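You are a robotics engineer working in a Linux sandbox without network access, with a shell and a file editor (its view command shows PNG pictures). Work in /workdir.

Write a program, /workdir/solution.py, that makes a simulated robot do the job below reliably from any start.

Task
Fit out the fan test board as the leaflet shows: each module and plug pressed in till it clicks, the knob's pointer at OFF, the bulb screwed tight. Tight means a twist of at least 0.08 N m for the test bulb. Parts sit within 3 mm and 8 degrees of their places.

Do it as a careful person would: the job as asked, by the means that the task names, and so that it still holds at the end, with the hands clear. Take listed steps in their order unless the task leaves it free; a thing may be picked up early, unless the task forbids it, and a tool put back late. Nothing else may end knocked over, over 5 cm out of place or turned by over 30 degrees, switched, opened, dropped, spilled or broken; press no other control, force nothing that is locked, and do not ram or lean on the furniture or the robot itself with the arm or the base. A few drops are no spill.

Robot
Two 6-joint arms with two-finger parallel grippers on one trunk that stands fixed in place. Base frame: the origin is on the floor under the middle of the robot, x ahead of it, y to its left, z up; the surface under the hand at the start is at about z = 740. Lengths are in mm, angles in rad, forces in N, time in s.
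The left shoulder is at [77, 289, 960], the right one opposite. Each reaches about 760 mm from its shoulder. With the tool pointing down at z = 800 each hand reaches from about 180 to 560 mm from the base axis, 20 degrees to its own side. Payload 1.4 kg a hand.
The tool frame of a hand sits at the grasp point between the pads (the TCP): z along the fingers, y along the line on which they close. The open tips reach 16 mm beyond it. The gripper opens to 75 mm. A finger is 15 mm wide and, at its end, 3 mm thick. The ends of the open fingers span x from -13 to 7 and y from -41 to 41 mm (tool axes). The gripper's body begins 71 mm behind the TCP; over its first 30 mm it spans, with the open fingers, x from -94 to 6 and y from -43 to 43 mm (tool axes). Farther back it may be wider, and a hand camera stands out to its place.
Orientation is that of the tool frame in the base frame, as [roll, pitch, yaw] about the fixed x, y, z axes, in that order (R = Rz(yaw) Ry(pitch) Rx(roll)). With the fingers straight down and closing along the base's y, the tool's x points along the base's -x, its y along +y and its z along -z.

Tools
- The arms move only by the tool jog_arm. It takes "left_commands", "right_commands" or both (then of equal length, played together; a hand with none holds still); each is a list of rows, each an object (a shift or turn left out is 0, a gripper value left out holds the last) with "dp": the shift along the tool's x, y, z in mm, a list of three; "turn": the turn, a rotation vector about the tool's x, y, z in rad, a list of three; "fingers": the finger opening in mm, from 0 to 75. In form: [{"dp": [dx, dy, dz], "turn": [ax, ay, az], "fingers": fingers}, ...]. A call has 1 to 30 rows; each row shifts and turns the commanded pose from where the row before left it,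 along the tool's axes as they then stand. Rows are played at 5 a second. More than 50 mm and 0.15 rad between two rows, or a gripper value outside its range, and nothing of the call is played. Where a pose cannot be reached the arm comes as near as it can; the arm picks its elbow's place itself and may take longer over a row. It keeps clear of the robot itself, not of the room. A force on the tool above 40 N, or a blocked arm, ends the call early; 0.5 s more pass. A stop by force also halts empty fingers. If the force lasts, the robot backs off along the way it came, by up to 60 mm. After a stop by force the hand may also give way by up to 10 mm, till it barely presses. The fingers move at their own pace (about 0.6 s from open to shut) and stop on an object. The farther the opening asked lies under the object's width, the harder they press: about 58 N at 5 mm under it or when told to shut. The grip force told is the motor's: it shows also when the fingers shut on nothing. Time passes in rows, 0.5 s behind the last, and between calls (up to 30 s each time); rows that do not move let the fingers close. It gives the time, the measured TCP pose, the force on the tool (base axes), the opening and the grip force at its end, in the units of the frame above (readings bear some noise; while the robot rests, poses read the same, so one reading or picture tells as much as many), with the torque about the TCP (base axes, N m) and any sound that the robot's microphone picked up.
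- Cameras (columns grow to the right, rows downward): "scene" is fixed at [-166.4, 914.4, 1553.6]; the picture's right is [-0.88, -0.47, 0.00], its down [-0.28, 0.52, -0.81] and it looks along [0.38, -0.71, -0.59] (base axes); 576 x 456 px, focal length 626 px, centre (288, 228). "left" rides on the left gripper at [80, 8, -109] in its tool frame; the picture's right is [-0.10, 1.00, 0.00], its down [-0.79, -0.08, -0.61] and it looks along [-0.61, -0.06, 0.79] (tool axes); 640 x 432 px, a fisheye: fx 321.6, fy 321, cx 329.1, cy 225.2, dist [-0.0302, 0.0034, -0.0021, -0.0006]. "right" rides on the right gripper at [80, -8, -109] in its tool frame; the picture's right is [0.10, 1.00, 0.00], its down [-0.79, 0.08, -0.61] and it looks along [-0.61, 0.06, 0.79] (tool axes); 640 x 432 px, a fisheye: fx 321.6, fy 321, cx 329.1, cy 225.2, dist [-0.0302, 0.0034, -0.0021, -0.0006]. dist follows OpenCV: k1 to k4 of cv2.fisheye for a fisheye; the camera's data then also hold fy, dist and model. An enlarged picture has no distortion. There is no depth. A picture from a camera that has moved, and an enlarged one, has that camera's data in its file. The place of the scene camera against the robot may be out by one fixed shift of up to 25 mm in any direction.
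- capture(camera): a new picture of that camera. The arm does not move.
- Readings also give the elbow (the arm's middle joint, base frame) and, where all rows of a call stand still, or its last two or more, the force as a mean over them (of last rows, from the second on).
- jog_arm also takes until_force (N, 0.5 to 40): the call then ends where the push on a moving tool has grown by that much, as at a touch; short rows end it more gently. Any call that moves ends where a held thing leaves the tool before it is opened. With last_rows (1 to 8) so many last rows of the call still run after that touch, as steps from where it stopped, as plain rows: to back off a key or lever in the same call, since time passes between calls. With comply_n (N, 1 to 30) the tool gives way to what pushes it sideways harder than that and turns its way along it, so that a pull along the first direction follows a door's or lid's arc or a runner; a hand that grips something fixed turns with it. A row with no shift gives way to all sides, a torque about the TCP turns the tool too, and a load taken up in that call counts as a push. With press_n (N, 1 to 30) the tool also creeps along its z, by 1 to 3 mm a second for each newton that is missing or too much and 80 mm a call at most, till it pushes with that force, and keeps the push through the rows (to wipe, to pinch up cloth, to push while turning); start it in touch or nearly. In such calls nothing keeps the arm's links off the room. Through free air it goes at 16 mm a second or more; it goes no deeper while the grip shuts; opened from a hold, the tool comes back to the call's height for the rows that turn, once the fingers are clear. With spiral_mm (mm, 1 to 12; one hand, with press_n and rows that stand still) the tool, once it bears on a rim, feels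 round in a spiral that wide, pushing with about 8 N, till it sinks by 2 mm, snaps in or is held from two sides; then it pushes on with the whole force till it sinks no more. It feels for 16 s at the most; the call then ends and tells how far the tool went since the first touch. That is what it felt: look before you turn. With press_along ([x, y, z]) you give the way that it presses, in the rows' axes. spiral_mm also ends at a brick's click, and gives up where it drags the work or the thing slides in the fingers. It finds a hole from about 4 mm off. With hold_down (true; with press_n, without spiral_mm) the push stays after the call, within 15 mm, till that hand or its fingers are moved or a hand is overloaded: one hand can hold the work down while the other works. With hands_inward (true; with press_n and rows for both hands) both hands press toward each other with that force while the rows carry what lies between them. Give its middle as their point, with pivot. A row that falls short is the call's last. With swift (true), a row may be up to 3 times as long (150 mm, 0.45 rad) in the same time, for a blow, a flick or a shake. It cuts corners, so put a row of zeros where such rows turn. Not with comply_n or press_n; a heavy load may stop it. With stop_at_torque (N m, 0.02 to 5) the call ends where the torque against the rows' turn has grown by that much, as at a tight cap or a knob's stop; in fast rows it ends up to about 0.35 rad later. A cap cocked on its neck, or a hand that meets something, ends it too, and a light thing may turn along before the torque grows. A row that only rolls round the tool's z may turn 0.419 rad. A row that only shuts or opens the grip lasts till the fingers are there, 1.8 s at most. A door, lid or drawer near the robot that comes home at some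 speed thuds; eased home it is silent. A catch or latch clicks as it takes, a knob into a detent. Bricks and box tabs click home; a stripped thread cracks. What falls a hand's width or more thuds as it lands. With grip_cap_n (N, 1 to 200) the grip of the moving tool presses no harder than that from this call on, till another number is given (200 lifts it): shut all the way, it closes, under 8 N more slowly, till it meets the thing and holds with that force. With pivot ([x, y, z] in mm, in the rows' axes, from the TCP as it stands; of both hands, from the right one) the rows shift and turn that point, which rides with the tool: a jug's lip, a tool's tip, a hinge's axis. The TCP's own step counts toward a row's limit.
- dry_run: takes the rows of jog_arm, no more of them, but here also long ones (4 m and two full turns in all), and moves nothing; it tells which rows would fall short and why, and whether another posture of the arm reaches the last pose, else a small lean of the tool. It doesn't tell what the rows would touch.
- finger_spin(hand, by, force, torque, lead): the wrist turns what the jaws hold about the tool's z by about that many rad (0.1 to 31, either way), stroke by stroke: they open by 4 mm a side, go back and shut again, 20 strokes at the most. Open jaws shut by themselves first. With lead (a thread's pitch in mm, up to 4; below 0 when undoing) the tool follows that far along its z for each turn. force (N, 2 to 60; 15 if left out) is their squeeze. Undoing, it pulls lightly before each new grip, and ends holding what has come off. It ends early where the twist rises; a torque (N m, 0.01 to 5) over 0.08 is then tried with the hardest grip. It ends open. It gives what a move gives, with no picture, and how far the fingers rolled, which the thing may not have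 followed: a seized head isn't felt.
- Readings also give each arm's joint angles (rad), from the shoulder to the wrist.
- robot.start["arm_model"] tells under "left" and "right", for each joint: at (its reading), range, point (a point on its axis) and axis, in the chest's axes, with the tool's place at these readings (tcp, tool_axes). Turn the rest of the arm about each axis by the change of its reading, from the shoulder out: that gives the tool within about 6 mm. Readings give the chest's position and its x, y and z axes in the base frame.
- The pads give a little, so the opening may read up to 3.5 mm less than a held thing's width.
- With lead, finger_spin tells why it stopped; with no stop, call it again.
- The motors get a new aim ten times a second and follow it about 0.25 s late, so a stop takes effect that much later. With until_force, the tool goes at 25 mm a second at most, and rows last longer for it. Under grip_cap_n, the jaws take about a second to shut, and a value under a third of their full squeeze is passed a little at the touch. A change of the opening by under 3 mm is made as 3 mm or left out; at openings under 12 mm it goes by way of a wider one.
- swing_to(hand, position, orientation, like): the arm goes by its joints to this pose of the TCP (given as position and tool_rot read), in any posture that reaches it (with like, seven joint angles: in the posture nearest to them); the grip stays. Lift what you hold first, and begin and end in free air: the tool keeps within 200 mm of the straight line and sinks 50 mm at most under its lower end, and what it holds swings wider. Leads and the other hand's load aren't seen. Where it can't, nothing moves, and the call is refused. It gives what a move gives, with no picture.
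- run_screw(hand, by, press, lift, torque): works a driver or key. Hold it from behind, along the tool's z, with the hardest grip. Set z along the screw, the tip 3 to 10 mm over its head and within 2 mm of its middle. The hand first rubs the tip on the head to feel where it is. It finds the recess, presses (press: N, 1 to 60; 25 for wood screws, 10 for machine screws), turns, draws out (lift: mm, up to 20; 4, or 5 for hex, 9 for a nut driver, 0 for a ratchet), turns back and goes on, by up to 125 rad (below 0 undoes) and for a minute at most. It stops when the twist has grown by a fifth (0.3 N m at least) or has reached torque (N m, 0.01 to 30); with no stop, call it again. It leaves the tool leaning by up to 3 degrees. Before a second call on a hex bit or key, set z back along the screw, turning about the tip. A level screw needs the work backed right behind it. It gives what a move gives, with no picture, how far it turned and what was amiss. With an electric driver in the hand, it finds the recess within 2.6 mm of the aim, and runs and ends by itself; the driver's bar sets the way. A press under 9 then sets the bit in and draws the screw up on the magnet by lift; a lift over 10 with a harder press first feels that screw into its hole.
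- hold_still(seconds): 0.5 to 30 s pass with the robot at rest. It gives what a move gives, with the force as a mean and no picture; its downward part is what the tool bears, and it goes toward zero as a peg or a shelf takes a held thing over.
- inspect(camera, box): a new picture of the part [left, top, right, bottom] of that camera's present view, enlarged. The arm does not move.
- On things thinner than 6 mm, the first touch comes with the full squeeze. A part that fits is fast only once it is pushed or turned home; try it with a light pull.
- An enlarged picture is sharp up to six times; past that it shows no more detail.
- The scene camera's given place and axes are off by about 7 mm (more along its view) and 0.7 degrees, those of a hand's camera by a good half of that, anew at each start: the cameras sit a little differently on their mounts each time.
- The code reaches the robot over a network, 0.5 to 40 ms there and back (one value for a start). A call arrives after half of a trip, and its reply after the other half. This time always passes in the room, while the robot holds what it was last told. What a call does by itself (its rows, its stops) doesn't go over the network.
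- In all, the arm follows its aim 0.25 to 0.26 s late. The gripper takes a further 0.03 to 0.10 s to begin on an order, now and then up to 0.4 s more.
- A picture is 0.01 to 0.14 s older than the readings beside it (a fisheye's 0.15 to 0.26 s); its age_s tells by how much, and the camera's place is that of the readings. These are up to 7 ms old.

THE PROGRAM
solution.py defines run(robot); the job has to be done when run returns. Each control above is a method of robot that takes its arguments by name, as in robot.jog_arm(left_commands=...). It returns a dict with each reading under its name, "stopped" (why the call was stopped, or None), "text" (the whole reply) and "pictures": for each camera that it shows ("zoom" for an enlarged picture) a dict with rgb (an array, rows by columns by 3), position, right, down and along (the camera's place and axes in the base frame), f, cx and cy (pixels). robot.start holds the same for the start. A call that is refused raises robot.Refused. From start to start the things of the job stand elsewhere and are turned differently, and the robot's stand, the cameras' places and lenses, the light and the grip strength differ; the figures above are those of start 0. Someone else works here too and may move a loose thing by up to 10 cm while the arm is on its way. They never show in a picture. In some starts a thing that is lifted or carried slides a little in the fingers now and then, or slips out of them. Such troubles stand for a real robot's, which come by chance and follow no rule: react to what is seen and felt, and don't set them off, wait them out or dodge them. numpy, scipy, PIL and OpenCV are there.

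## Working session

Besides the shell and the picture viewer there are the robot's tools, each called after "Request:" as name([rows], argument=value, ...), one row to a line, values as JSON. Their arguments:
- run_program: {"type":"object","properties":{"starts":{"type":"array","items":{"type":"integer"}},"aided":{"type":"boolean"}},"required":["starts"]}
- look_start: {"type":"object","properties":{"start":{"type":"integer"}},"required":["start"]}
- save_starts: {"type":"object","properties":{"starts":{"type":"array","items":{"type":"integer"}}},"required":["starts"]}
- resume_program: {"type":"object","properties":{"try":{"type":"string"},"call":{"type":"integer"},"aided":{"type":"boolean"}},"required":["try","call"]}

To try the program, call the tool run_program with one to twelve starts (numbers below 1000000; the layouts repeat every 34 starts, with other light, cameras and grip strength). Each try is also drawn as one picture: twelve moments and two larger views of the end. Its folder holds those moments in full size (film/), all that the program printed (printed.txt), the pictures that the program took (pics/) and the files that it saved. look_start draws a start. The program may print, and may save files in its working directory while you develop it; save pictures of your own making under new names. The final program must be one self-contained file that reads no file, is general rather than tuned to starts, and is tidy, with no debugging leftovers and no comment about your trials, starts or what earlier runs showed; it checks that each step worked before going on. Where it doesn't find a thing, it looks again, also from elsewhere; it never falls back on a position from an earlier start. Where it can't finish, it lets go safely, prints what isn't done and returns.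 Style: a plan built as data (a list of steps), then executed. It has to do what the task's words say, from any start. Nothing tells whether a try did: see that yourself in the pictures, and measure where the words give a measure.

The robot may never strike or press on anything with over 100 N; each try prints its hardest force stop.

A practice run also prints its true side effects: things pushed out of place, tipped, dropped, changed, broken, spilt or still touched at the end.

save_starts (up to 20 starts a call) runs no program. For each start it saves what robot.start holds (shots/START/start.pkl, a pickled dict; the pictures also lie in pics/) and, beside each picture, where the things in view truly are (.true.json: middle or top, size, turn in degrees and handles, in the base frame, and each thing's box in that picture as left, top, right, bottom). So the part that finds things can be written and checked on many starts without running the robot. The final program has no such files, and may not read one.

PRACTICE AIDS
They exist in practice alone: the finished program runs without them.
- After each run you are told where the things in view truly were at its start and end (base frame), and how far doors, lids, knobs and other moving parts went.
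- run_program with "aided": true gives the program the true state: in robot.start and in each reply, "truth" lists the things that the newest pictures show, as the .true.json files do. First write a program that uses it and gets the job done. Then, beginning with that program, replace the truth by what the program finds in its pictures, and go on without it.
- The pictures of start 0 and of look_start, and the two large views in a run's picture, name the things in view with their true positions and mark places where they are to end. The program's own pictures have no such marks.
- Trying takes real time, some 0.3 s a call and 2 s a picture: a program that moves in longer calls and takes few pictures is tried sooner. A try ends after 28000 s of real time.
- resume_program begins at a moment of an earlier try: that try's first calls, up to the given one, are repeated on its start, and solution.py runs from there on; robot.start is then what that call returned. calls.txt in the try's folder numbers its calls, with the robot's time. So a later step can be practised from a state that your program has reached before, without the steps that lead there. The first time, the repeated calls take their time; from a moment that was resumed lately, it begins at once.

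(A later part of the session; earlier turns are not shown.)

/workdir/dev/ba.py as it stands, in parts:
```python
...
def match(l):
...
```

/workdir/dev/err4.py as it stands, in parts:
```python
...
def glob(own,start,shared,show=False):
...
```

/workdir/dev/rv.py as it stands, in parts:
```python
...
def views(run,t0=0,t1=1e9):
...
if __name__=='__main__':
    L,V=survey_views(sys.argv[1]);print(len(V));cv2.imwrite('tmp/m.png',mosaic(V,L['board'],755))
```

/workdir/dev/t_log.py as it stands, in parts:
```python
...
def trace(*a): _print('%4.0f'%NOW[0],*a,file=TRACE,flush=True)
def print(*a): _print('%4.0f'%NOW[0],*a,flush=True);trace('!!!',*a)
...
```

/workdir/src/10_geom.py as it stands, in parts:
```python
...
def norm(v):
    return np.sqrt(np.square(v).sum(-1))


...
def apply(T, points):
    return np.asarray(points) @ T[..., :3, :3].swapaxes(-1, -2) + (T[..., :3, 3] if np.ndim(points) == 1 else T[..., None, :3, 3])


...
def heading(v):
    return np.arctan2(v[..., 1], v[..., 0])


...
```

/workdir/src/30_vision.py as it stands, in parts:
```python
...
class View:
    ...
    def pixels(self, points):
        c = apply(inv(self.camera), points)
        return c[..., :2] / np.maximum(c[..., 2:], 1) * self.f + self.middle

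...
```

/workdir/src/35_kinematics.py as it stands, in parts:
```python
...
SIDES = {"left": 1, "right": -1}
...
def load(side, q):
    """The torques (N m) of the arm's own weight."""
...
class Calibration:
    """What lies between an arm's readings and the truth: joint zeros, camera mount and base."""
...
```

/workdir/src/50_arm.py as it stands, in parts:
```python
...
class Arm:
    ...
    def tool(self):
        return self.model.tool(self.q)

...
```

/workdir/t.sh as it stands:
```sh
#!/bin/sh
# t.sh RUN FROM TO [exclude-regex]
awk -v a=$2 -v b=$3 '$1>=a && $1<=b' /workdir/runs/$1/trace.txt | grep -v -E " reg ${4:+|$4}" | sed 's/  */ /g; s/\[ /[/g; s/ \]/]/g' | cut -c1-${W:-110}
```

View /workdir/runs/032_start7/film.png

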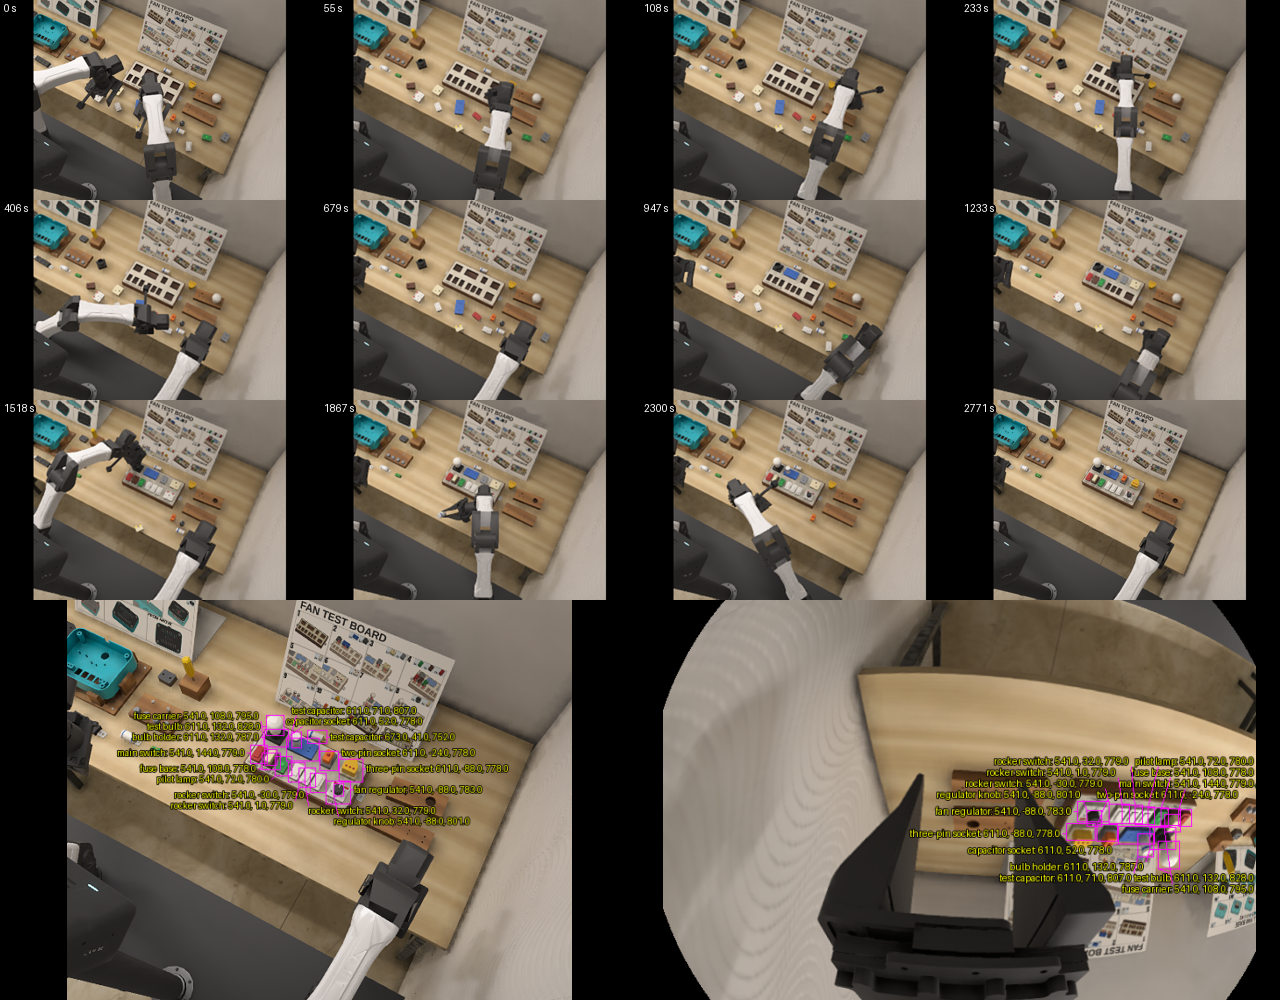

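```bash
cd /workdir && cat dev/rv.py | head -30; cat dev/g5.py; python3 - <<'EOF'
import sys;sys.argv=['x']
from dev.rv import *
L,V=views('032_start7',180,760)
ims=[]
for v in V:
    m=v.shot
    if round(m['time']) in (186,259,276,344,454,532,568,650,684,752):
        c=v.pixels(np.array([678,5,752.]));r=70*v.f/norm(np.array([678,5,752.])-v.eye)
        M=np.array([[150/r,0,150-c[0]*150/r],[0,150/r,150-c[1]*150/r]]);im=cv2.warpAffine((255*(v.rgb[...,::-1]/255.)**.7).astype(np.uint8),M,(300,300),flags=cv2.INTER_CUBIC)
        cv2.putText(im,'%d %s'%(m['time'],m['hand'][0]),(3,14),0,.5,(0,0,255),1);ims.append(im)
ims+=[ims[0]*0]*(-len(ims)%5);cv2.imwrite('tmp/m.png',np.vstack([np.hstack(ims[i:i+5]) for i in range(0,len(ims),5)]))
EOF
```

```text
"""views of a logged run"""
from dev.lib import *
def views(run,t0=0,t1=1e9):
    run='/workdir/runs/'+run
    L=pickle.load(open(run+'/log.pkl','rb'));files=sorted(glob.glob(run+'/pics/*_zoom.png'),key=lambda f:int(f.split('/')[-1].split('_')[0]));out=[]
    for m,f in zip(L['shots'],files):
        if t0<=m['time']<=t1:
            j=json.load(open(f[:-3]+'json'));j['rgb']=np.ascontiguousarray(cv2.imread(f)[...,::-1]);j.update(f=m['f'],cx=m['cx'],cy=m['cy'])
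            T=m['camera']@inv(Calibration(SIDES[m['hand']],L['errors'][m['hand']]).mount) if 'errors' in L else np.eye(4)
            v=View(j,m['camera'],finger_covers(T,m['gap'],1.0),m['white']);v.shot=m;out.append(v)
    return L,out
def mosaic(views,board,z,low=(-300,-560),high=(380,560),step=1.1):
    X,Y=np.meshgrid(np.arange(high[0],low[0],-step),np.arange(high[1],low[1],-step),indexing='ij')
    P=np.stack([X+board[0,3],Y+board[1,3],np.full_like(X,z)],-1);best=np.zeros(X.shape);im=np.zeros(X.shape+(3,),np.uint8)
    for v in views:
        uv=v.pixels(P).astype(np.float32);w=unit(v.camera[:3,3]-P)[...,2]*((uv>1)&(uv<v.size-2)).all(-1)
        r=cv2.remap(v.rgb,uv,None,cv2.INTER_LINEAR);m=w>best;im[m]=r[m];best[m]=w[m]
    return np.ascontiguousarray(im[...,::-1])
def survey_views(run):
    L,V=views(run,0,400);V=[v for v in V if not v.shot['parts']];return L,V[19:] if len(V)>=36 else V[-18:]
if __name__=='__main__':
    L,V=survey_views(sys.argv[1]);print(len(V));cv2.imwrite('tmp/m.png',mosaic(V,L['board'],755))
from dev.g1 import *
c=cell_for(int(sys.argv[1]));p=min(c.parts,key=lambda p:norm(p.middle[:2]-[float(a) for a in sys.argv[2:4]]));print(p.kind,p.middle)
for n in range(4):
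    t=time.time();g=fetch_grip(c,p,c.around(p));print('merit %.1f'%(FETCH-g.cost),p.middle.round())
    if g.cost<FETCH-1:break
    push=best_push(c,p);print(push.way,push.stroke,apply(push.start,[0,0,16]),np.degrees(push.arm.reach(push.start)).round(),'%.0fs'%(time.time()-t));p.pose=frame(p=push.way)@p.pose
```

View /workdir/tmp/m.png

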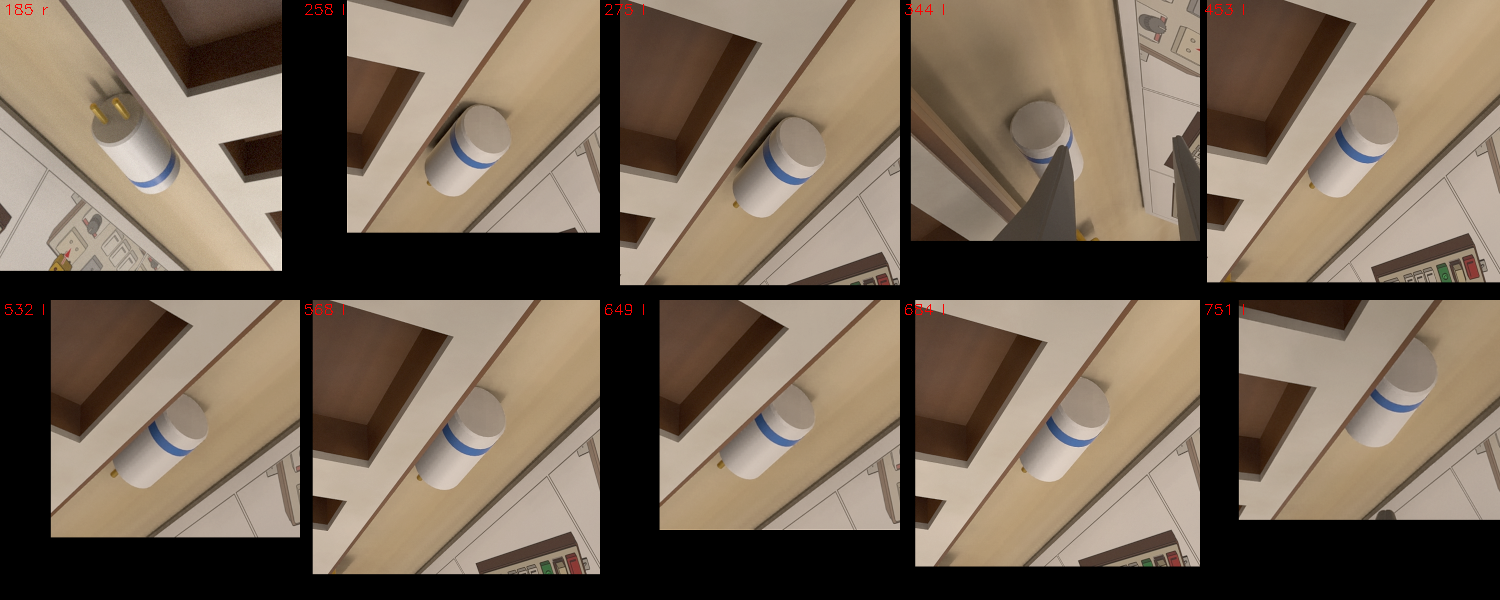

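```bash
cd /workdir && python3 - <<'EOF'
from dev.lib import *
np.set_printoptions(precision=1,suppress=True,linewidth=170)
L=pickle.load(open('runs/032_start7/log.pkl','rb'))
print(L['board'][:3,3],np.degrees(heading(L['board'][:3,0])))
for t0,t1 in((218,238),(316,333),(494,510),(720,736)):
  for c in L['calls']:
    t=c['reply']['time_s']
    if t0<=t<=t1:
        m=Calibration(SIDES[c['hand']],L['errors'][c['hand']]);T=m.tool(c['q']);Tc=m.tool(c['cmd'])
        print(round(t),c['hand'][0],'tip',apply(T,[0,0,16]),'cmd',apply(Tc,[0,0,16]),'q',np.degrees(c['q']).round(0),'z',T[:3,2].round(2)*10,'x',T[:3,0].round(2)*10)
  print()
EOF
```

```text
[575.8  34.9 780. ] -88.99656923762718
219 r tip [682.3 -30.9 807.2] cmd [682.3 -27.1 812.3] q [ 20.  67.  50.  22.  67. -79.] z [ 4.5  5.7 -6.9] x [ 4.5 -8.1 -3.7]
221 r tip [682.4 -30.6 778.2] cmd [682.5 -27.1 782.2] q [ 20.  70.  52.  17.  67. -79.] z [ 4.6  5.7 -6.9] x [ 4.6 -8.1 -3.7]
223 r tip [685.1 -29.8 768. ] cmd [682.6 -27.  767.2] q [ 20.  71.  52.  15.  67. -79.] z [ 4.6  5.7 -6.8] x [ 4.6 -8.1 -3.7]
225 r tip [682.3 -31.6 759.7] cmd [682.7 -27.  767.3] q [ 20.  72.  52.  15.  67. -79.] z [ 4.6  5.6 -6.9] x [ 4.5 -8.1 -3.7]
227 r tip [684.1 -12.3 765.3] cmd [682.1  -7.2 767.4] q [ 21.  74.  47.  17.  68. -77.] z [ 4.6  5.7 -6.8] x [ 4.5 -8.1 -3.7]
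230 r tip [684.    8.6 766.6] cmd [681.6  13.2 767.5] q [ 23.  77.  40.  20.  69. -76.] z [ 4.6  5.7 -6.8] x [ 4.6 -8.1 -3.7]
233 r tip [683.7  28.6 767.5] cmd [681.2  33.  767.7] q [ 25.  81.  32.  24.  70. -75.] z [ 4.6  5.7 -6.8] x [ 4.6 -8.1 -3.7]
235 r tip [682.7  22.5 769.5] cmd [687.7  19.5 777.7] q [ 25.  79.  36.  23.  70. -75.] z [ 4.6  5.7 -6.8] x [ 4.6 -8.1 -3.7]
238 r tip [655.1  15.8 803.6] cmd [654.5  21.4 810.1] q [ 25.  65.  57.  16.  71. -75.] z [ 4.6  5.7 -6.8] x [ 4.5 -8.1 -3.7]

318 l tip [676.  -28.  773.4] cmd [673.  -31.7 772.6] q [ 27.  76.  41.  18.  68. -79.] z [ 4.3 -6.1 -6.7] x [ 4.8  7.8 -4. ]
319 l tip [673.  -26.9 762.1] cmd [673.1 -31.6 772.7] q [ 27.  77.  40.  18.  67. -79.] z [ 4.1 -6.1 -6.8] x [ 4.8  7.8 -4.1]
321 l tip [670.9 -26.5 761.8] cmd [673.  -31.8 772.5] q [ 27.  77.  40.  19.  67. -79.] z [ 4.  -6.1 -6.8] x [ 4.8  7.8 -4.1]
322 l tip [671.8 -26.6 762.9] cmd [672.9 -31.7 772.6] q [ 27.  77.  40.  19.  67. -79.] z [ 4.1 -6.1 -6.8] x [ 4.8  7.8 -4.1]
324 l tip [683.3 -13.3 771.7] cmd [685.2  -9.2 772.7] q [ 25.  77.  39.  19.  66. -80.] z [ 4.2 -6.1 -6.7] x [ 4.9  7.7 -4. ]
327 l tip [690.5   3.  767.4] cmd [693.7   6.4 772.8] q [ 23.  78.  36.  22.  65. -82.] z [ 4.1 -6.1 -6.8] x [ 4.8  7.8 -4. ]
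329 l tip [696.2  19.1 760. ] cmd [702.   21.6 772.8] q [ 21.  81.  33.  24.  64. -83.] z [ 4.  -6.1 -6.8] x [ 4.8  7.8 -4.1]
330 l tip [693.4  13.9 760.9] cmd [693.    9.6 768.8] q [ 22.  80.  35.  23.  64. -83.] z [ 4.  -6.1 -6.8] x [ 4.8  7.7 -4.1]

494 r tip [679.6 -28.1 807.2] cmd [679.9 -24.  813. ] q [ 19.  67.  51.  21.  63. -81.] z [ 4.2  6.2 -6.7] x [ 5.  -7.7 -4. ]
496 r tip [679.  -27.7 776.4] cmd [680.2 -23.9 783. ] q [ 19.  70.  53.  16.  63. -81.] z [ 4.2  6.2 -6.7] x [ 5.  -7.7 -4. ]
498 r tip [679.3 -28.6 762.2] cmd [680.3 -23.9 768. ] q [ 19.  71.  53.  15.  63. -81.] z [ 4.2  6.2 -6.7] x [ 5.  -7.7 -4. ]
501 r tip [681.1  -7.5 764.9] cmd [679.8  -3.  768.1] q [ 21.  74.  47.  17.  64. -79.] z [ 4.2  6.2 -6.6] x [ 5.  -7.7 -4. ]
503 r tip [681.2  13.1 766.3] cmd [679.3  18.6 768.3] q [ 23.  76.  42.  19.  66. -78.] z [ 4.3  6.1 -6.6] x [ 5.  -7.7 -3.9]
506 r tip [680.2  33.8 766. ] cmd [678.7  39.5 768.5] q [ 25.  80.  34.  23.  67. -76.] z [ 4.3  6.1 -6.6] x [ 5.  -7.7 -3.9]
508 r tip [678.8  27.6 766.8] cmd [684.   25.4 776.4] q [ 24.  79.  37.  22.  67. -77.] z [ 4.2  6.1 -6.7] x [ 5.  -7.7 -3.9]

722 l tip [679.2 -20.9 778.6] cmd [678.  -24.5 782.7] q [ 26.  77.  36.  23.  66. -80.] z [ 4.1 -6.1 -6.8] x [ 4.9  7.7 -4.1]
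724 l tip [679.3 -21.7 763.3] cmd [678.3 -24.5 767.7] q [ 26.  79.  36.  21.  66. -80.] z [ 4.  -6.2 -6.8] x [ 4.9  7.7 -4.1]
727 l tip [678.9   0.3 763.6] cmd [681.5   5.5 767.6] q [ 23.  75.  44.  17.  64. -82.] z [ 4.  -6.2 -6.7] x [ 4.9  7.7 -4.1]
729 l tip [679.   22.7 765.7] cmd [681.   28.8 767.4] q [ 21.  71.  51.  15.  63. -84.] z [ 4.  -6.2 -6.7] x [ 5.   7.7 -4.1]
732 l tip [680.6  48.3 766.2] cmd [680.4  51.4 767.2] q [ 19.  69.  55.  13.  62. -86.] z [ 4.1 -6.2 -6.7] x [ 4.9  7.7 -4.1]
734 l tip [679.9  43.9 768.3] cmd [681.   38.8 775. ] q [ 19.  69.  55.  13.  62. -85.] z [ 4.1 -6.2 -6.7] x [ 4.9  7.7 -4.1]
```

```bash
cd /workdir && W=120 ./t.sh 032_start17 950 1262 "vantage" | head -60; echo; W=120 ./t.sh 032_start5 1215 1460 "settled" | head -90
```

```text
 950 stroke 20 [1.2 -0.9 -0.5 -0. -0.1 0.8] 0
 954 in seat 0.76 shown 0.81 [-0.2 0. -0.3 0.1 0.8 -0.]
 958 at grip [0.4 -0.2 0.2 -0.4 0.3 -0.1] 58.4 44.0
 963 stroke 20 [2.4 -0.3 0. -0.3 -0.3 1.] 0
 966 in seat 0.75 shown 0.81 [-0.2 0.1 -0.3 0.2 0.9 -0.]
 970 at grip [0.7 -0.3 0.5 -0.4 0.1 0.1] 58.4 44.0
 975 ===== fuse carrier
 975 fuse carrier right cost 7.5 38@101 w38 FETCH
 992 again 0.10: 0.30 0.46
 992 again 0.10: 0.41 0.59
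 992 locate 0.10 shown 0.75 [7.4 -3.8 0.9 0.2 0.4 -1.6]
 992 !!! fuse carrier: the fuse carrier isn't where it was
 997 seen fuse carrier 0.50 0.51 [543. -51. 746.] 0.01 True True
 997 found 0 [] missing ['fuse carrier']
 997 seen fuse carrier 0.52 0.55 [543. -51. 746.] 0.01 True True
 997 found 0 [] missing ['fuse carrier']
1013 seen fuse carrier 0.53 0.58 [543. -51. 746.] 0.01 True True
1013 seen fuse carrier 0.55 0.64 [542. -54. 746.] -0.0 True True
1013 seen fuse carrier 0.55 0.64 [542. -54. 746.] -0.0 True True
1013 found 1 [('fuse carrier', [542.0, -54.0, 746.0])] missing []
1013 late fuse carrier 2.5
1013 fuse carrier right cost 8.3 34@104 w39 FETCH
1038 again 0.15: 0.39 0.63
1038 again 0.57: 0.53 0.84
1038 locate 0.37 shown 0.90 [-15.3 -0.7 -2.4 -49.2 172.4 0.9]
1038 !!! fuse carrier: the fuse carrier isn't where it was
1040 found 0 [] missing ['fuse carrier']
1040 seen fuse carrier 0.46 0.43 [418. -131. 810.] 0.15 True True
1040 found 0 [] missing ['fuse carrier']
1054 found 0 [] missing ['fuse carrier']
1054 found 0 [] missing ['fuse carrier']
1136 seen fuse carrier 0.54 0.73 [543. -51. 748.] 0.0 True True
1136 seen fuse carrier 0.56 0.68 [542. -51. 748.] 0.0 True True
1136 seen fuse carrier 0.52 0.68 [544. -50. 750.] 0.0 True True
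1136 seen fuse carrier 0.53 0.65 [543. -51. 748.] -0.0 True True
1136 seen fuse carrier 0.60 0.72 [542. -52. 748.] -0.0 True True
1136 seen fuse carrier 0.51 0.65 [543. -50. 749.] -0.0 True True
1136 seen fuse carrier 0.60 0.72 [542. -52. 748.] -0.0 True True
1136 found 1 [('fuse carrier', [542.0, -52.0, 748.0])] missing []
1136 late fuse carrier 2.5
1136 fuse carrier right cost 7.8 12@22 w21 FETCH
1160 locate 0.74 shown 0.88 [3. 3.9 1.4 -0.4 0.2 0.3]
1178 at grip [-0.7 -0.3 -1.3 0.4 0.2 0.1] 27.2 21.027927
1180 held 0.62 shown 0.48 [2.8 0.3 11.2 -0.5 44.7 0.2] 
1180 carry ['enter inf', 'hand_over 3.9']
1190 held 0.70 shown 0.34 [0. 0.2 -1.5 -0.5 -2.2 0.5] SLID
1194 offered 0.19 shown 0.53 [-0.1 0.5 -0.2 0. 0.6 0.5] 57@38h 28@-108h
1201 at grip [-1.4 0.9 1.7 -0. 0.3 -0.2] 27.2 18.0
1202 gap 4.0
1203 !!! fuse carrier: the fingers missed the fuse carrier
1208 carry ['enter inf', 'hand_over 4.9', 'put_down 15.1']
1217 held 0.70 shown 0.40 [0.1 0.1 -0.2 -0.1 -0.1 0.] 
1221 offered 0.12 shown 0.51 [-0.2 -0.4 -0. -0.1 -0.2 0.] 36@33h 45@-136h
1228 at grip [0.7 -0.1 1.7 0.4 -0.6 0.] 27.2 18.0
1230 gap 4.0
1231 !!! fuse carrier: the fingers missed the fuse carrier
1236 carry ['enter inf', 'hand_over 5.9', 'put_down 13.2']
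1245 held 0.59 shown 0.30 [-0. -0. -0.1 0. -0.2 0.1] 
1249 offered 0.15 shown 0.55 [0.3 1.7 0.4 0.1 0.2 0.1] 53@37h 30@-126h
1256 at grip [-0.3 0.4 0.9 0.1 0.3 0.1] 27.2 18.0

1215 put [2. 1.9 0.8 0.5 -0.3 -0.1]
1218 capacitor right cost 1.1 37@-90h w24 
1220 locate 0.70 shown 1.00 [-2.2 0.5 1.3 0.7 -14.6 0.1]
1225 at grip [-0.5 -0.7 0.4 -0.1 0. -0.1] 36.5 23.0
1228 held 0.76 shown 0.68 [-0.5 -0.3 1.5 -1.6 -2. -0.9] 
1228 carry ['enter 2.1']
1239 vantage 2.08 left [-0.9 -0.3 0.2] 260.0
1239 held 0.68 shown 0.66 [-0. -0. 0.3 0.4 3.1 -0.] 
1239 seen [-3.2 -5.8 2.5 -3.4 -0.2 -0.4]
1248 held 0.68 shown 0.69 [-0.1 0. -0.1 -0.6 -0.2 -0.1] 
1248 seen [0.1 0.2 0.8 -0.2 0.1 0.7]
1251 leaned [-2. -1.3 -2.7 -1. 0.8 0.7]
1256 F 13 [-0. 2.8 8.7 0.7 -0.5 0.5] -1 
1258 F 20 [-0.4 3.2 9.1 0.8 -0.6 0.5] -1 
1261 F 25 [0.8 1.3 9.1 0.7 -0.8 0.1] -1 
1263 F 29 [0.1 1. 9.1 0.4 -1. 0.4] -1 
1266 F 33 [-0.8 0.6 9. 0.4 -1.7 0.8] -1 
1267 in seat 0.15 shown 0.79 [0.1 0.2 12.5 0.9 -1. -0.1]
1276 !!! not home False 21.586555202392788
1286 in seat 0.08 shown 1.00 [-0.1 0.1 12.4 -1.1 1.2 -0.]
1286 !!! capacitor: the capacitor isn't seen in its seat
1286 capacitor right cost 0.2 5@116 w23 
1295 locate 0.71 shown 1.00 [-1.7 -0.2 -0.8 -24.4 -8.2 0.7]
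1300 at grip [-0.4 0.2 0.5 0. 0.4 -0.1] 39.4 24.0
1304 held 0.68 shown 0.68 [-0.1 0. 0.3 -4.9 0.2 -0.5] 
1304 carry ['enter inf', 'hand_over inf', 'put_down 11.2']
1309 held 0.65 shown 0.68 [0.1 -0. -0.1 -0.1 -0. 0.] 
1313 put [-1.9 -0.7 -0.6 -0.1 0.7 0.]
1316 capacitor right cost 0.2 0@-11 w24 
1318 locate 0.74 shown 1.00 [0.1 2.1 0.9 -9.3 1.8 0.1]
1323 at grip [-0.2 -0.2 -0.1 0. 0.1 -0.3] 39.4 24.0
1326 held 0.66 shown 0.67 [0.2 0.3 1.3 1.7 -0.2 -0.9] 
1326 carry ['enter inf', 'hand_over inf', 'put_down 11.3']
1329 held 0.71 shown 0.67 [0. 0. -0. 0. 0. -0.] 
1332 put [-1.4 -1.1 -0.8 -0.4 0.3 0.1]
1336 capacitor right cost 0.4 3@60 w23 
1344 locate 0.73 shown 1.00 [1. 0.5 1.2 1.1 -3. 0.1]
1349 at grip [-0. 0.2 0.1 0.2 -0. 0.1] 38.7 23.0
1353 held 0.71 shown 0.81 [0.9 0.1 1.4 -1.4 -3.2 0.4] 
1353 carry ['enter inf', 'hand_over inf', 'put_down 11.2']
1361 held 0.72 shown 0.82 [0. -0.1 -0. 0. -0. -0.1] 
1364 put [-0.3 -0.4 -1.3 -0.2 -0.1 0.1]
1367 capacitor right cost 0.4 5@-106 w23 
1370 locate 0.72 shown 1.00 [-0.7 0.1 0.4 0.8 -0. 0.2]
1375 at grip [-1.2 -0.1 -0.3 -0.2 0.1 0.1] 38.4 23.0
1378 held 0.71 shown 0.80 [-0.2 0.1 1.7 3. -0.8 0.5] 
1378 carry ['enter inf', 'hand_over inf', 'put_down 11.2']
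1380 held 0.72 shown 0.80 [-0. 0. 0.1 0.1 -0. 0.] 
1383 put [-1.5 -0.8 -1.3 -0.3 0.6 0.]
1386 capacitor left cost 0.7 19@-63 w23 
1397 locate 0.79 shown 1.00 [1.6 -0.2 0.9 4.2 0.5 0.]
1403 at grip [0.2 -0.1 0.2 -0.3 0.4 0.2] 35.8 23.0
1406 held 0.81 shown 0.79 [-0.5 0. -0.4 -2.5 -0.1 0.6] 
1406 carry ['enter inf', 'hand_over inf', 'put_down 11.2']
1412 held 0.81 shown 0.79 [-0. -0. 0. 0. 0. -0.] 
1416 put [0.6 -1.3 -1.4 -0. -0.1 -0.]
1419 capacitor left cost 0.2 2@-40 w23 
1422 locate 0.72 shown 1.00 [-0.1 0.6 -1. -0.7 0.6 0.1]
1426 at grip [-0.9 0.6 -0.9 0.3 0.1 -0.] 39.4 23.0
1430 held 0.69 shown 0.80 [0.2 -0.3 1.6 1.5 -3.4 -0.5] 
1430 carry ['enter inf', 'hand_over inf', 'put_down 11.2']
1434 held 0.69 shown 0.80 [0. 0. 0. 0.1 -0. 0.] 
1438 put [-0.6 0.1 -2.1 -0.1 0.1 0.]
1441 capacitor left cost 0.2 5@-7 w23 
1444 locate 0.74 shown 1.00 [-1. 1.1 0.2 -4.5 -0.2 -0.5]
1449 at grip [-0.5 0.7 -0.9 0. 0.2 0.1] 38.7 23.0
1452 held 0.71 shown 0.80 [0. -0.6 2. 0.5 -3.3 -0.8] 
1452 carry ['enter inf', 'hand_over inf', 'put_down 11.2']
1454 held 0.71 shown 0.80 [-0. 0. 0. 0. -0. -0.] 
1458 put [1.1 -0.4 -1.9 -0. -0.1 -0.1]
```

```bash
cd /workdir && python3 -m dev.v9 032_start5 1238 1287 capacitor && cp tmp/m.png tmp/m5.png; python3 - <<'EOF'
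from dev.lib import *
np.set_printoptions(precision=1,suppress=True,linewidth=170)
L=pickle.load(open('runs/032_start5/log.pkl','rb'))
for c in L['calls']:
    t=c['reply']['time_s']
    if 1246<=t<=1272:
        m=Calibration(SIDES[c['hand']],L['errors'][c['hand']]);T=m.tool(c['q']);Tc=m.tool(c['cmd']);h=c['hand']
        print('%.1f'%t,h[0],'tcp',T[:3,3],'cmd',Tc[:3,3],'q',np.degrees(c['q']).round(1),c['reply'][h+'_grip_width'],c['reply'].get('heard'),c['reply']['stopped'])
EOF
python3 -m dev.v9 032_start17 990 1225 fuse\ car; python3 -c "
import cv2,numpy as np
a=cv2.imread('tmp/m5.png');b=cv2.imread('tmp/m.png');print(a.shape,b.shape);cv2.imwrite('tmp/m.png',np.vstack([a,b]))"
```

```text
1246.8 r tcp [501.4 113.3 832.6] cmd [499.2 117.1 838.4] q [ 32.3  69.9  39.7  36.1  35.3 -54.6] 22.4 None None
1247.9 r tcp [500.9 114.  835.5] cmd [499.3 117.2 839. ] q [ 32.3  69.7  39.7  36.1  34.9 -54.6] 22.4 None None
1249.7 r tcp [498.  112.1 828.3] cmd [498.3 116.7 834. ] q [ 32.3  70.   40.5  36.1  34.9 -54.6] 22.4 None None
1251.2 r tcp [498.4 112.5 828.1] cmd [488.7  91.7 781.2] q [ 32.4  70.3  39.7  36.7  35.2 -54.8] 22.4 None None
1253.8 r tcp [500.9 114.7 828. ] cmd [498.5 116.7 824.4] q [ 32.4  67.9  45.5  30.1  35.1 -53.5] 22.4 None None
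1255.9 r tcp [499.4 115.4 827.4] cmd [487.1  89.2 766.1] q [ 32.4  68.2  45.2  30.4  34.7 -53.7] 22.4 None None
1258.2 r tcp [499.  115.8 827.8] cmd [487.1  89.2 766.1] q [ 32.5  67.9  45.7  29.9  34.7 -53.6] 22.4 None None
1259.8 r tcp [499.2 113.7 825.5] cmd [500.5 114.7 831.3] q [ 32.4  67.4  47.2  29.   35.2 -53.4] 22.4 None stopped in row 4 (right hand): the arm was blocked; the commanded pose is now the measured one
1260.6 r tcp [500.  113.9 827.8] cmd [500.5 114.7 831.3] q [ 32.3  67.2  47.1  28.9  35.  -53.4] 22.4 None None
1262.5 r tcp [496.4 110.6 820.1] cmd [497.7 111.6 825.7] q [ 32.4  67.1  48.3  29.3  35.7 -54. ] 22.4 None stopped in row 8 (right hand): the arm was blocked; the commanded pose is now the measured one
1263.3 r tcp [499.1 113.8 827.9] cmd [497.7 111.6 825.7] q [ 32.4  67.2  46.8  29.6  35.2 -54. ] 22.4 None None
1265.5 r tcp [493.7 109.2 818. ] cmd [495.  110.2 823.6] q [ 32.5  66.5  49.8  29.   35.8 -54.9] 22.4 None stopped in row 9 (right hand): the arm was blocked; the commanded pose is now the measured one
1266.2 r tcp [497.8 113.4 827.7] cmd [495.  110.2 823.6] q [ 32.5  66.6  48.1  29.1  35.4 -54.8] 22.4 None None
1267.1 r tcp [504.7 116.8 840.3] cmd [501.  114.1 824.5] q [ 32.4  66.4  46.2  29.2  35.4 -54.5] 22.4 None None
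1268.6 r tcp [504.1 116.8 838.9] cmd [501.  114.1 824.5] q [ 32.4  66.7  45.9  29.4  35.5 -54. ] 33.6 None None
(600, 1500, 3) (600, 1500, 3)
```

View /workdir/tmp/m.png

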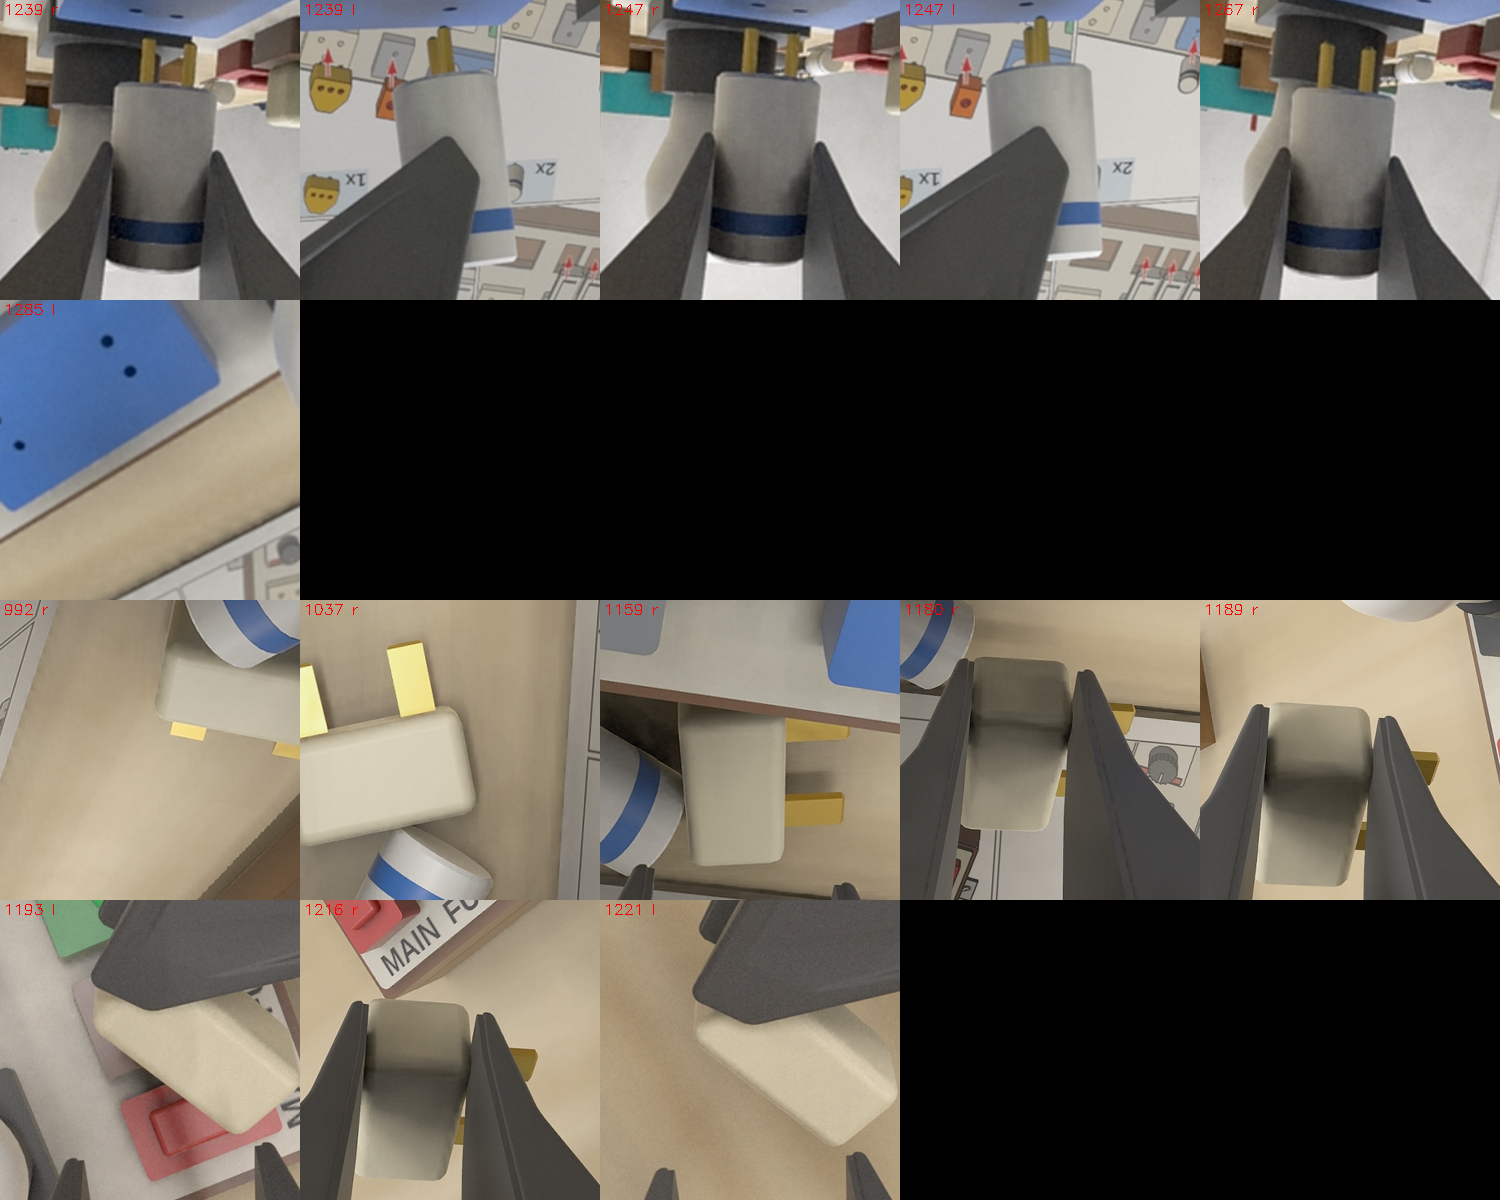

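```bash
cd /workdir && cat dev/h1.py; python3 - <<'EOF'
import re,glob,collections
S=collections.defaultdict(list)
for f in sorted(glob.glob('/workdir/runs/03[02]_start*/trace.txt')):
    kind=None;seq=[]
    for l in open(f):
        if '=====' in l:
            if seq:S[kind].append(seq)
            kind=l.split('===== ')[1].strip();seq=[]
        m=re.match(r'\s*\d+ (leaned|F \d+) \[(.*?)\] ?(-?\d)?',l)
        if m:
            z=float(m.group(2).split()[2]);seq.append(('L' if m.group(1)=='leaned' else m.group(1)[2:],z))
    if seq:S[kind].append(seq)
for k,v in S.items():
    if k in('capacitor','fuse carrier','knob','neon tester','three-pin plug','bulb holder','rocker switch','capacitor socket'):
        out=[]
        for s in v:
            i=max([n for n,a in enumerate(s) if a[0]=='L'],default=0)
            out.append(' '.join('%s:%.0f'%a for a in s[i:]))
        c=collections.Counter(out);print(k,'|',' ; '.join('%s x%d'%a if a[1]>1 else a[0] for a in c.most_common(26))[:900])
EOF
```

```text
"""replay of in-hand fits; usage: RUN.. ; caches nothing"""
from dev.rv import *
import dev.lib as lib
from types import SimpleNamespace as NS
lib.trace=lambda *a:None
def holds(run):
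    L,V=views(run,140,1e9);M={h:Calibration(SIDES[h],L['errors'][h]) for h in SIDES};out=[];cur=None
    fixed=furniture(L['board'])+[Thing(n,p,RACKS[n][1]) for n,p in L['racks']]
    for i,v in enumerate(V):
        m=v.shot
        if m['part'] is None: continue
        things=[Thing(k,p) for k,p in m['parts']];part=things[m['part']];tool=M[m['hand']].tool(m['q']);held=inv(tool)@part.pose
        vs=[v]+[w for w in V[i+1:i+2] if w.shot['part'] is None and w.shot['hand']!=m['hand'] and w.shot['time']-m['time']<.7]
        for w in vs: w.covers=[(t,.4) for t in things]+[(t,-3.5 if t.kind in RACKS else -.6) for t in fixed if t.kind=='board' or t.kind in RACKS]
        if len(vs)>1: vs[1].covers+=finger_covers(v.camera@inv(M[m['hand']].mount),m['gap'],3)
        # a new hold begins where the hand was open in between
        opened=cur is None or cur['hand']!=m['hand'] or any(c['hand']==m['hand'] and c['reply'][m['hand']+'_grip_width']>m['gap']+3 for c in L['calls'][cur['call']:m['call']])
        if opened: cur=dict(hand=m['hand'],kind=part.kind,shots=[],held=held);out.append(cur)
        cur['call']=m['call'];cur['shots'].append((m['time'],vs,v.camera@inv(M[m['hand']].mount),part,held))
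    return out
def replay(h,fn):
    arm=NS(held=h['held'],sure=0,first_held=None);res=[]
    for t,vs,tool,part,_ in h['shots']:
        arm.part=part;part.pose=tool@arm.held
        try: s=fn(arm,vs,tool,len(vs)>1)
        except Trouble: s=0
        res.append((t,arm.held,len(vs),getattr(arm,'sure',0)))
    return res
def dev_(h,A,B):
    o=twist_of(inv(A)@B)
    if h['kind'] in ROUND or abs(o[5])>2: o=offset(A,B);o[3:]=np.cross(A[:3,2],B[:3,2])
    return norm(o[:2]),abs(o[2]),np.degrees(norm(o[3:5]))
if __name__=='__main__':
    tot=[];lib.STEADY=float(os.environ.get('S',30));lib.GAIN=float(os.environ.get('G',.08))
    for run in sys.argv[1:]:
        for h in holds(run):
            if len(h['shots'])<2: continue
            r=replay(h,fit_held);D=np.array([dev_(h,r[0][1],x[1]) for x in r[1:]]);tot.append(D.max(0))
            if D[:,0].max()>1.2: print(run,h['kind'],int(r[0][0]),' '.join('%.1f%s'%(d[0],'w'*(x[2]-1)+str(x[3])) for d,x in zip(D,r[1:])),flush=True)
    tot=np.array(tot);print(len(tot),np.percentile(tot,[50,80,95,100],axis=0).T)
bulb holder | L:-14 13:2 20:0 x3 ; L:-4 13:2 20:1 x2 ; L:-6 13:1 20:1 25:0 x2 ; L:-15 13:1 20:-0 ; L:-4 13:2 20:0 ; L:-16 ; L:-7 13:1 20:-1 ; L:-5 13:3 20:2 ; L:-8 13:0 20:-0 ; L:-4 13:1 20:-0 ; L:-5 13:2 20:1 ; L:-14 13:1 20:0 ; L:-15 13:1 20:-0 25:-2 ; L:-14 13:2 20:1 ; L:-15 13:2 20:1 ; L:-15 13:0 20:-1 25:-2 ; L:-15 13:2 20:1 25:0 ; L:-2 13:1 20:0 25:-0
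capacitor socket | L:-16 x3 ; L:-4 13:1 20:-0 ; L:-10 13:1 20:0 ; L:-6 13:2 20:1 25:0 ; L:-5 13:-0 20:-1 25:-2 ; L:-6 13:1 20:-1 ; L:-14 13:1 20:0 ; L:-5 13:0 20:-0 ; L:-7 13:2 20:1 ; L:-14 13:2 20:0 ; L:-15 13:1 20:-0 ; L:-15 13:2 20:1 25:0 ; L:-6 13:1 20:0 ; L:-2 13:0 20:-1 ; L:-5 13:2 20:1 ; L:-15 13:2 20:1 ; L:-4 13:0 20:-1 ; L:-6 13:-0 20:-1 25:-2 ; L:-5 13:1 20:1 25:-0 ; L:-6 13:1 20:0 25:-1
rocker switch | L:-10 13:5 20:0 x7 ; L:-3 13:6 20:0 x3 ; L:-9 13:6 20:1 x3 ; L:-10 13:6 20:1 x3 ; L:-4 13:4 20:-1 x3 ; L:-5 13:5 20:-0 x2 ; L:-4 13:4 20:-0 x2 ; L:-4 13:5 20:0 x2 ; L:-10 13:5 20:-0 x2 ; L:-4 13:4 20:1 x2 ; L:-9 13:7 20:2 x2 ; L:-3 13:6 20:2 x2 ; L:-4 13:5 20:-0 x2 ; L:-3 13:5 20:0 x2 ; L:-3 13:4 20:-0 x2 ; L:-11 13:4 20:-1 x2 ; L:-4 13:5 20:1 x2 ; L:-3 13:6 20:1 x2 ; L:-5 13:4 20:1 ; L:-8 13:9 20:9 25:9 29:7 33:3 ; L:-4 13:4 20:3 25:-1 ; L:-5 13:4 20:-2 ; L:-5 13:6 20:-0 ; L:-3 13:5 20:1 ; L:-4 13:4 20:0 ; L:-4 13:6 20:0
fuse carrier | L:-3 13:5 20:-0 x3 ; L:-4 13:4 20:-1 x3 ; L:-6 13:5 20:0 x2 ; L:-6 13:6 20:1 x2 ; L:-5 13:7 20:3 ; L:-3 13:4 20:-2 ; L:-6 13:6 20:0 ; L:-6 13:7 20:2 ; L:-4 13:6 20:1 ; L:-7 13:5 20:-0 ; L:-6 13:4 20:-0 ; L:-7 13:4 20:-0 ; L:-6 13:5 20:1 ; L:-7 13:4 20:-1 ; L:-3 13:4 20:-1
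knob | L:-12 x5 ; L:-11 x3 ; L:-10 x2 ; L:-9 13:1 20:0 ; L:-7 13:1 20:0 ; L:-10 13:1 20:-0 ; L:-7 13:1 20:-0 ; L:-6 13:0 20:-0 ; L:-4 13:0 20:-1 ; L:-3 13:1 20:0 ; L:5 ; L:-5 13:-0 20:-2 ; L:-3 13:0 20:-0 ; L:-3 13:3 20:2 ; L:-8 13:-0 20:-2
capacitor | L:-6 13:5 20:1 x5 ; L:-5 13:6 20:1 x4 ; L:-6 13:4 20:0 x4 ; L:-6 13:5 20:0 x2 ; L:-6 13:6 20:2 x2 ; L:-6 13:1 x2 ; L:-5 13:5 20:1 x2 ; L:-4 13:7 20:1 x2 ; L:-3 13:5 20:-0 ; L:-7 13:4 20:-1 ; L:-7 13:4 20:1 ; L:-5 13:3 ; L:-4 13:9 20:2 ; L:-3 13:5 20:1 ; L:-6 13:6 20:1 ; L:-5 13:0 ; L:-4 13:3 ; L:-3 13:4 20:-1 ; L:-3 13:4 20:-0 ; L:-4 13:4 20:-2 ; L:-4 13:5 20:0 ; L:-4 13:6 20:1 ; L:-3 13:9 20:9 25:9 29:9 33:9 ; L:-4 13:3 20:-1 ; L:-5 13:6 20:2 ; L:-4 13:7 20:5 25:0
neon tester | L:-10 13:5 20:-1 x2 ; L:-5 13:4 20:-0 x2 ; L:-10 13:5 20:0 x2 ; L:-9 13:5 20:0 ; L:-4 13:5 20:0 ; L:-3 13:4 20:-0 ; L:-4 13:5 20:-1 ; L:-3 13:2 ; L:-2 13:5 20:-1 ; L:-9 13:6 20:1 ; L:-9 13:6 20:0 ; L:-4 13:6 20:0 ; L:-5 13:5 20:-0 ; L:-3 13:7 20:3 ; L:-4 13:-1 ; L:-11 13:4 20:-2 ; L:-4 13:4 20:-1 ; L:-5 13:5 20:0 ; L:-6 13:5 20:-0
three-pin plug | L:-10 13:5 20:0 x3 ; L:-3 13:6 20:1 x3 ; L:-4 13:6 20:1 x3 ; L:-3 13:5 20:1 x2 ; L:-10 13:6 20:0 ; L:-11 13:5 20:-0 ; L:-5 13:4 20:-1 ; L:-3 13:7 20:4 ; L:-4 13:5 20:-0 ; L:-6 13:5 20:-1 ; L:-3 13:6 20:3 ; L:-4 13:3 20:2 25:-2 ; L:-4 13:3 20:-2 ; L:-10 13:5 20:-0 ; L:-5 13:3 20:-1
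```

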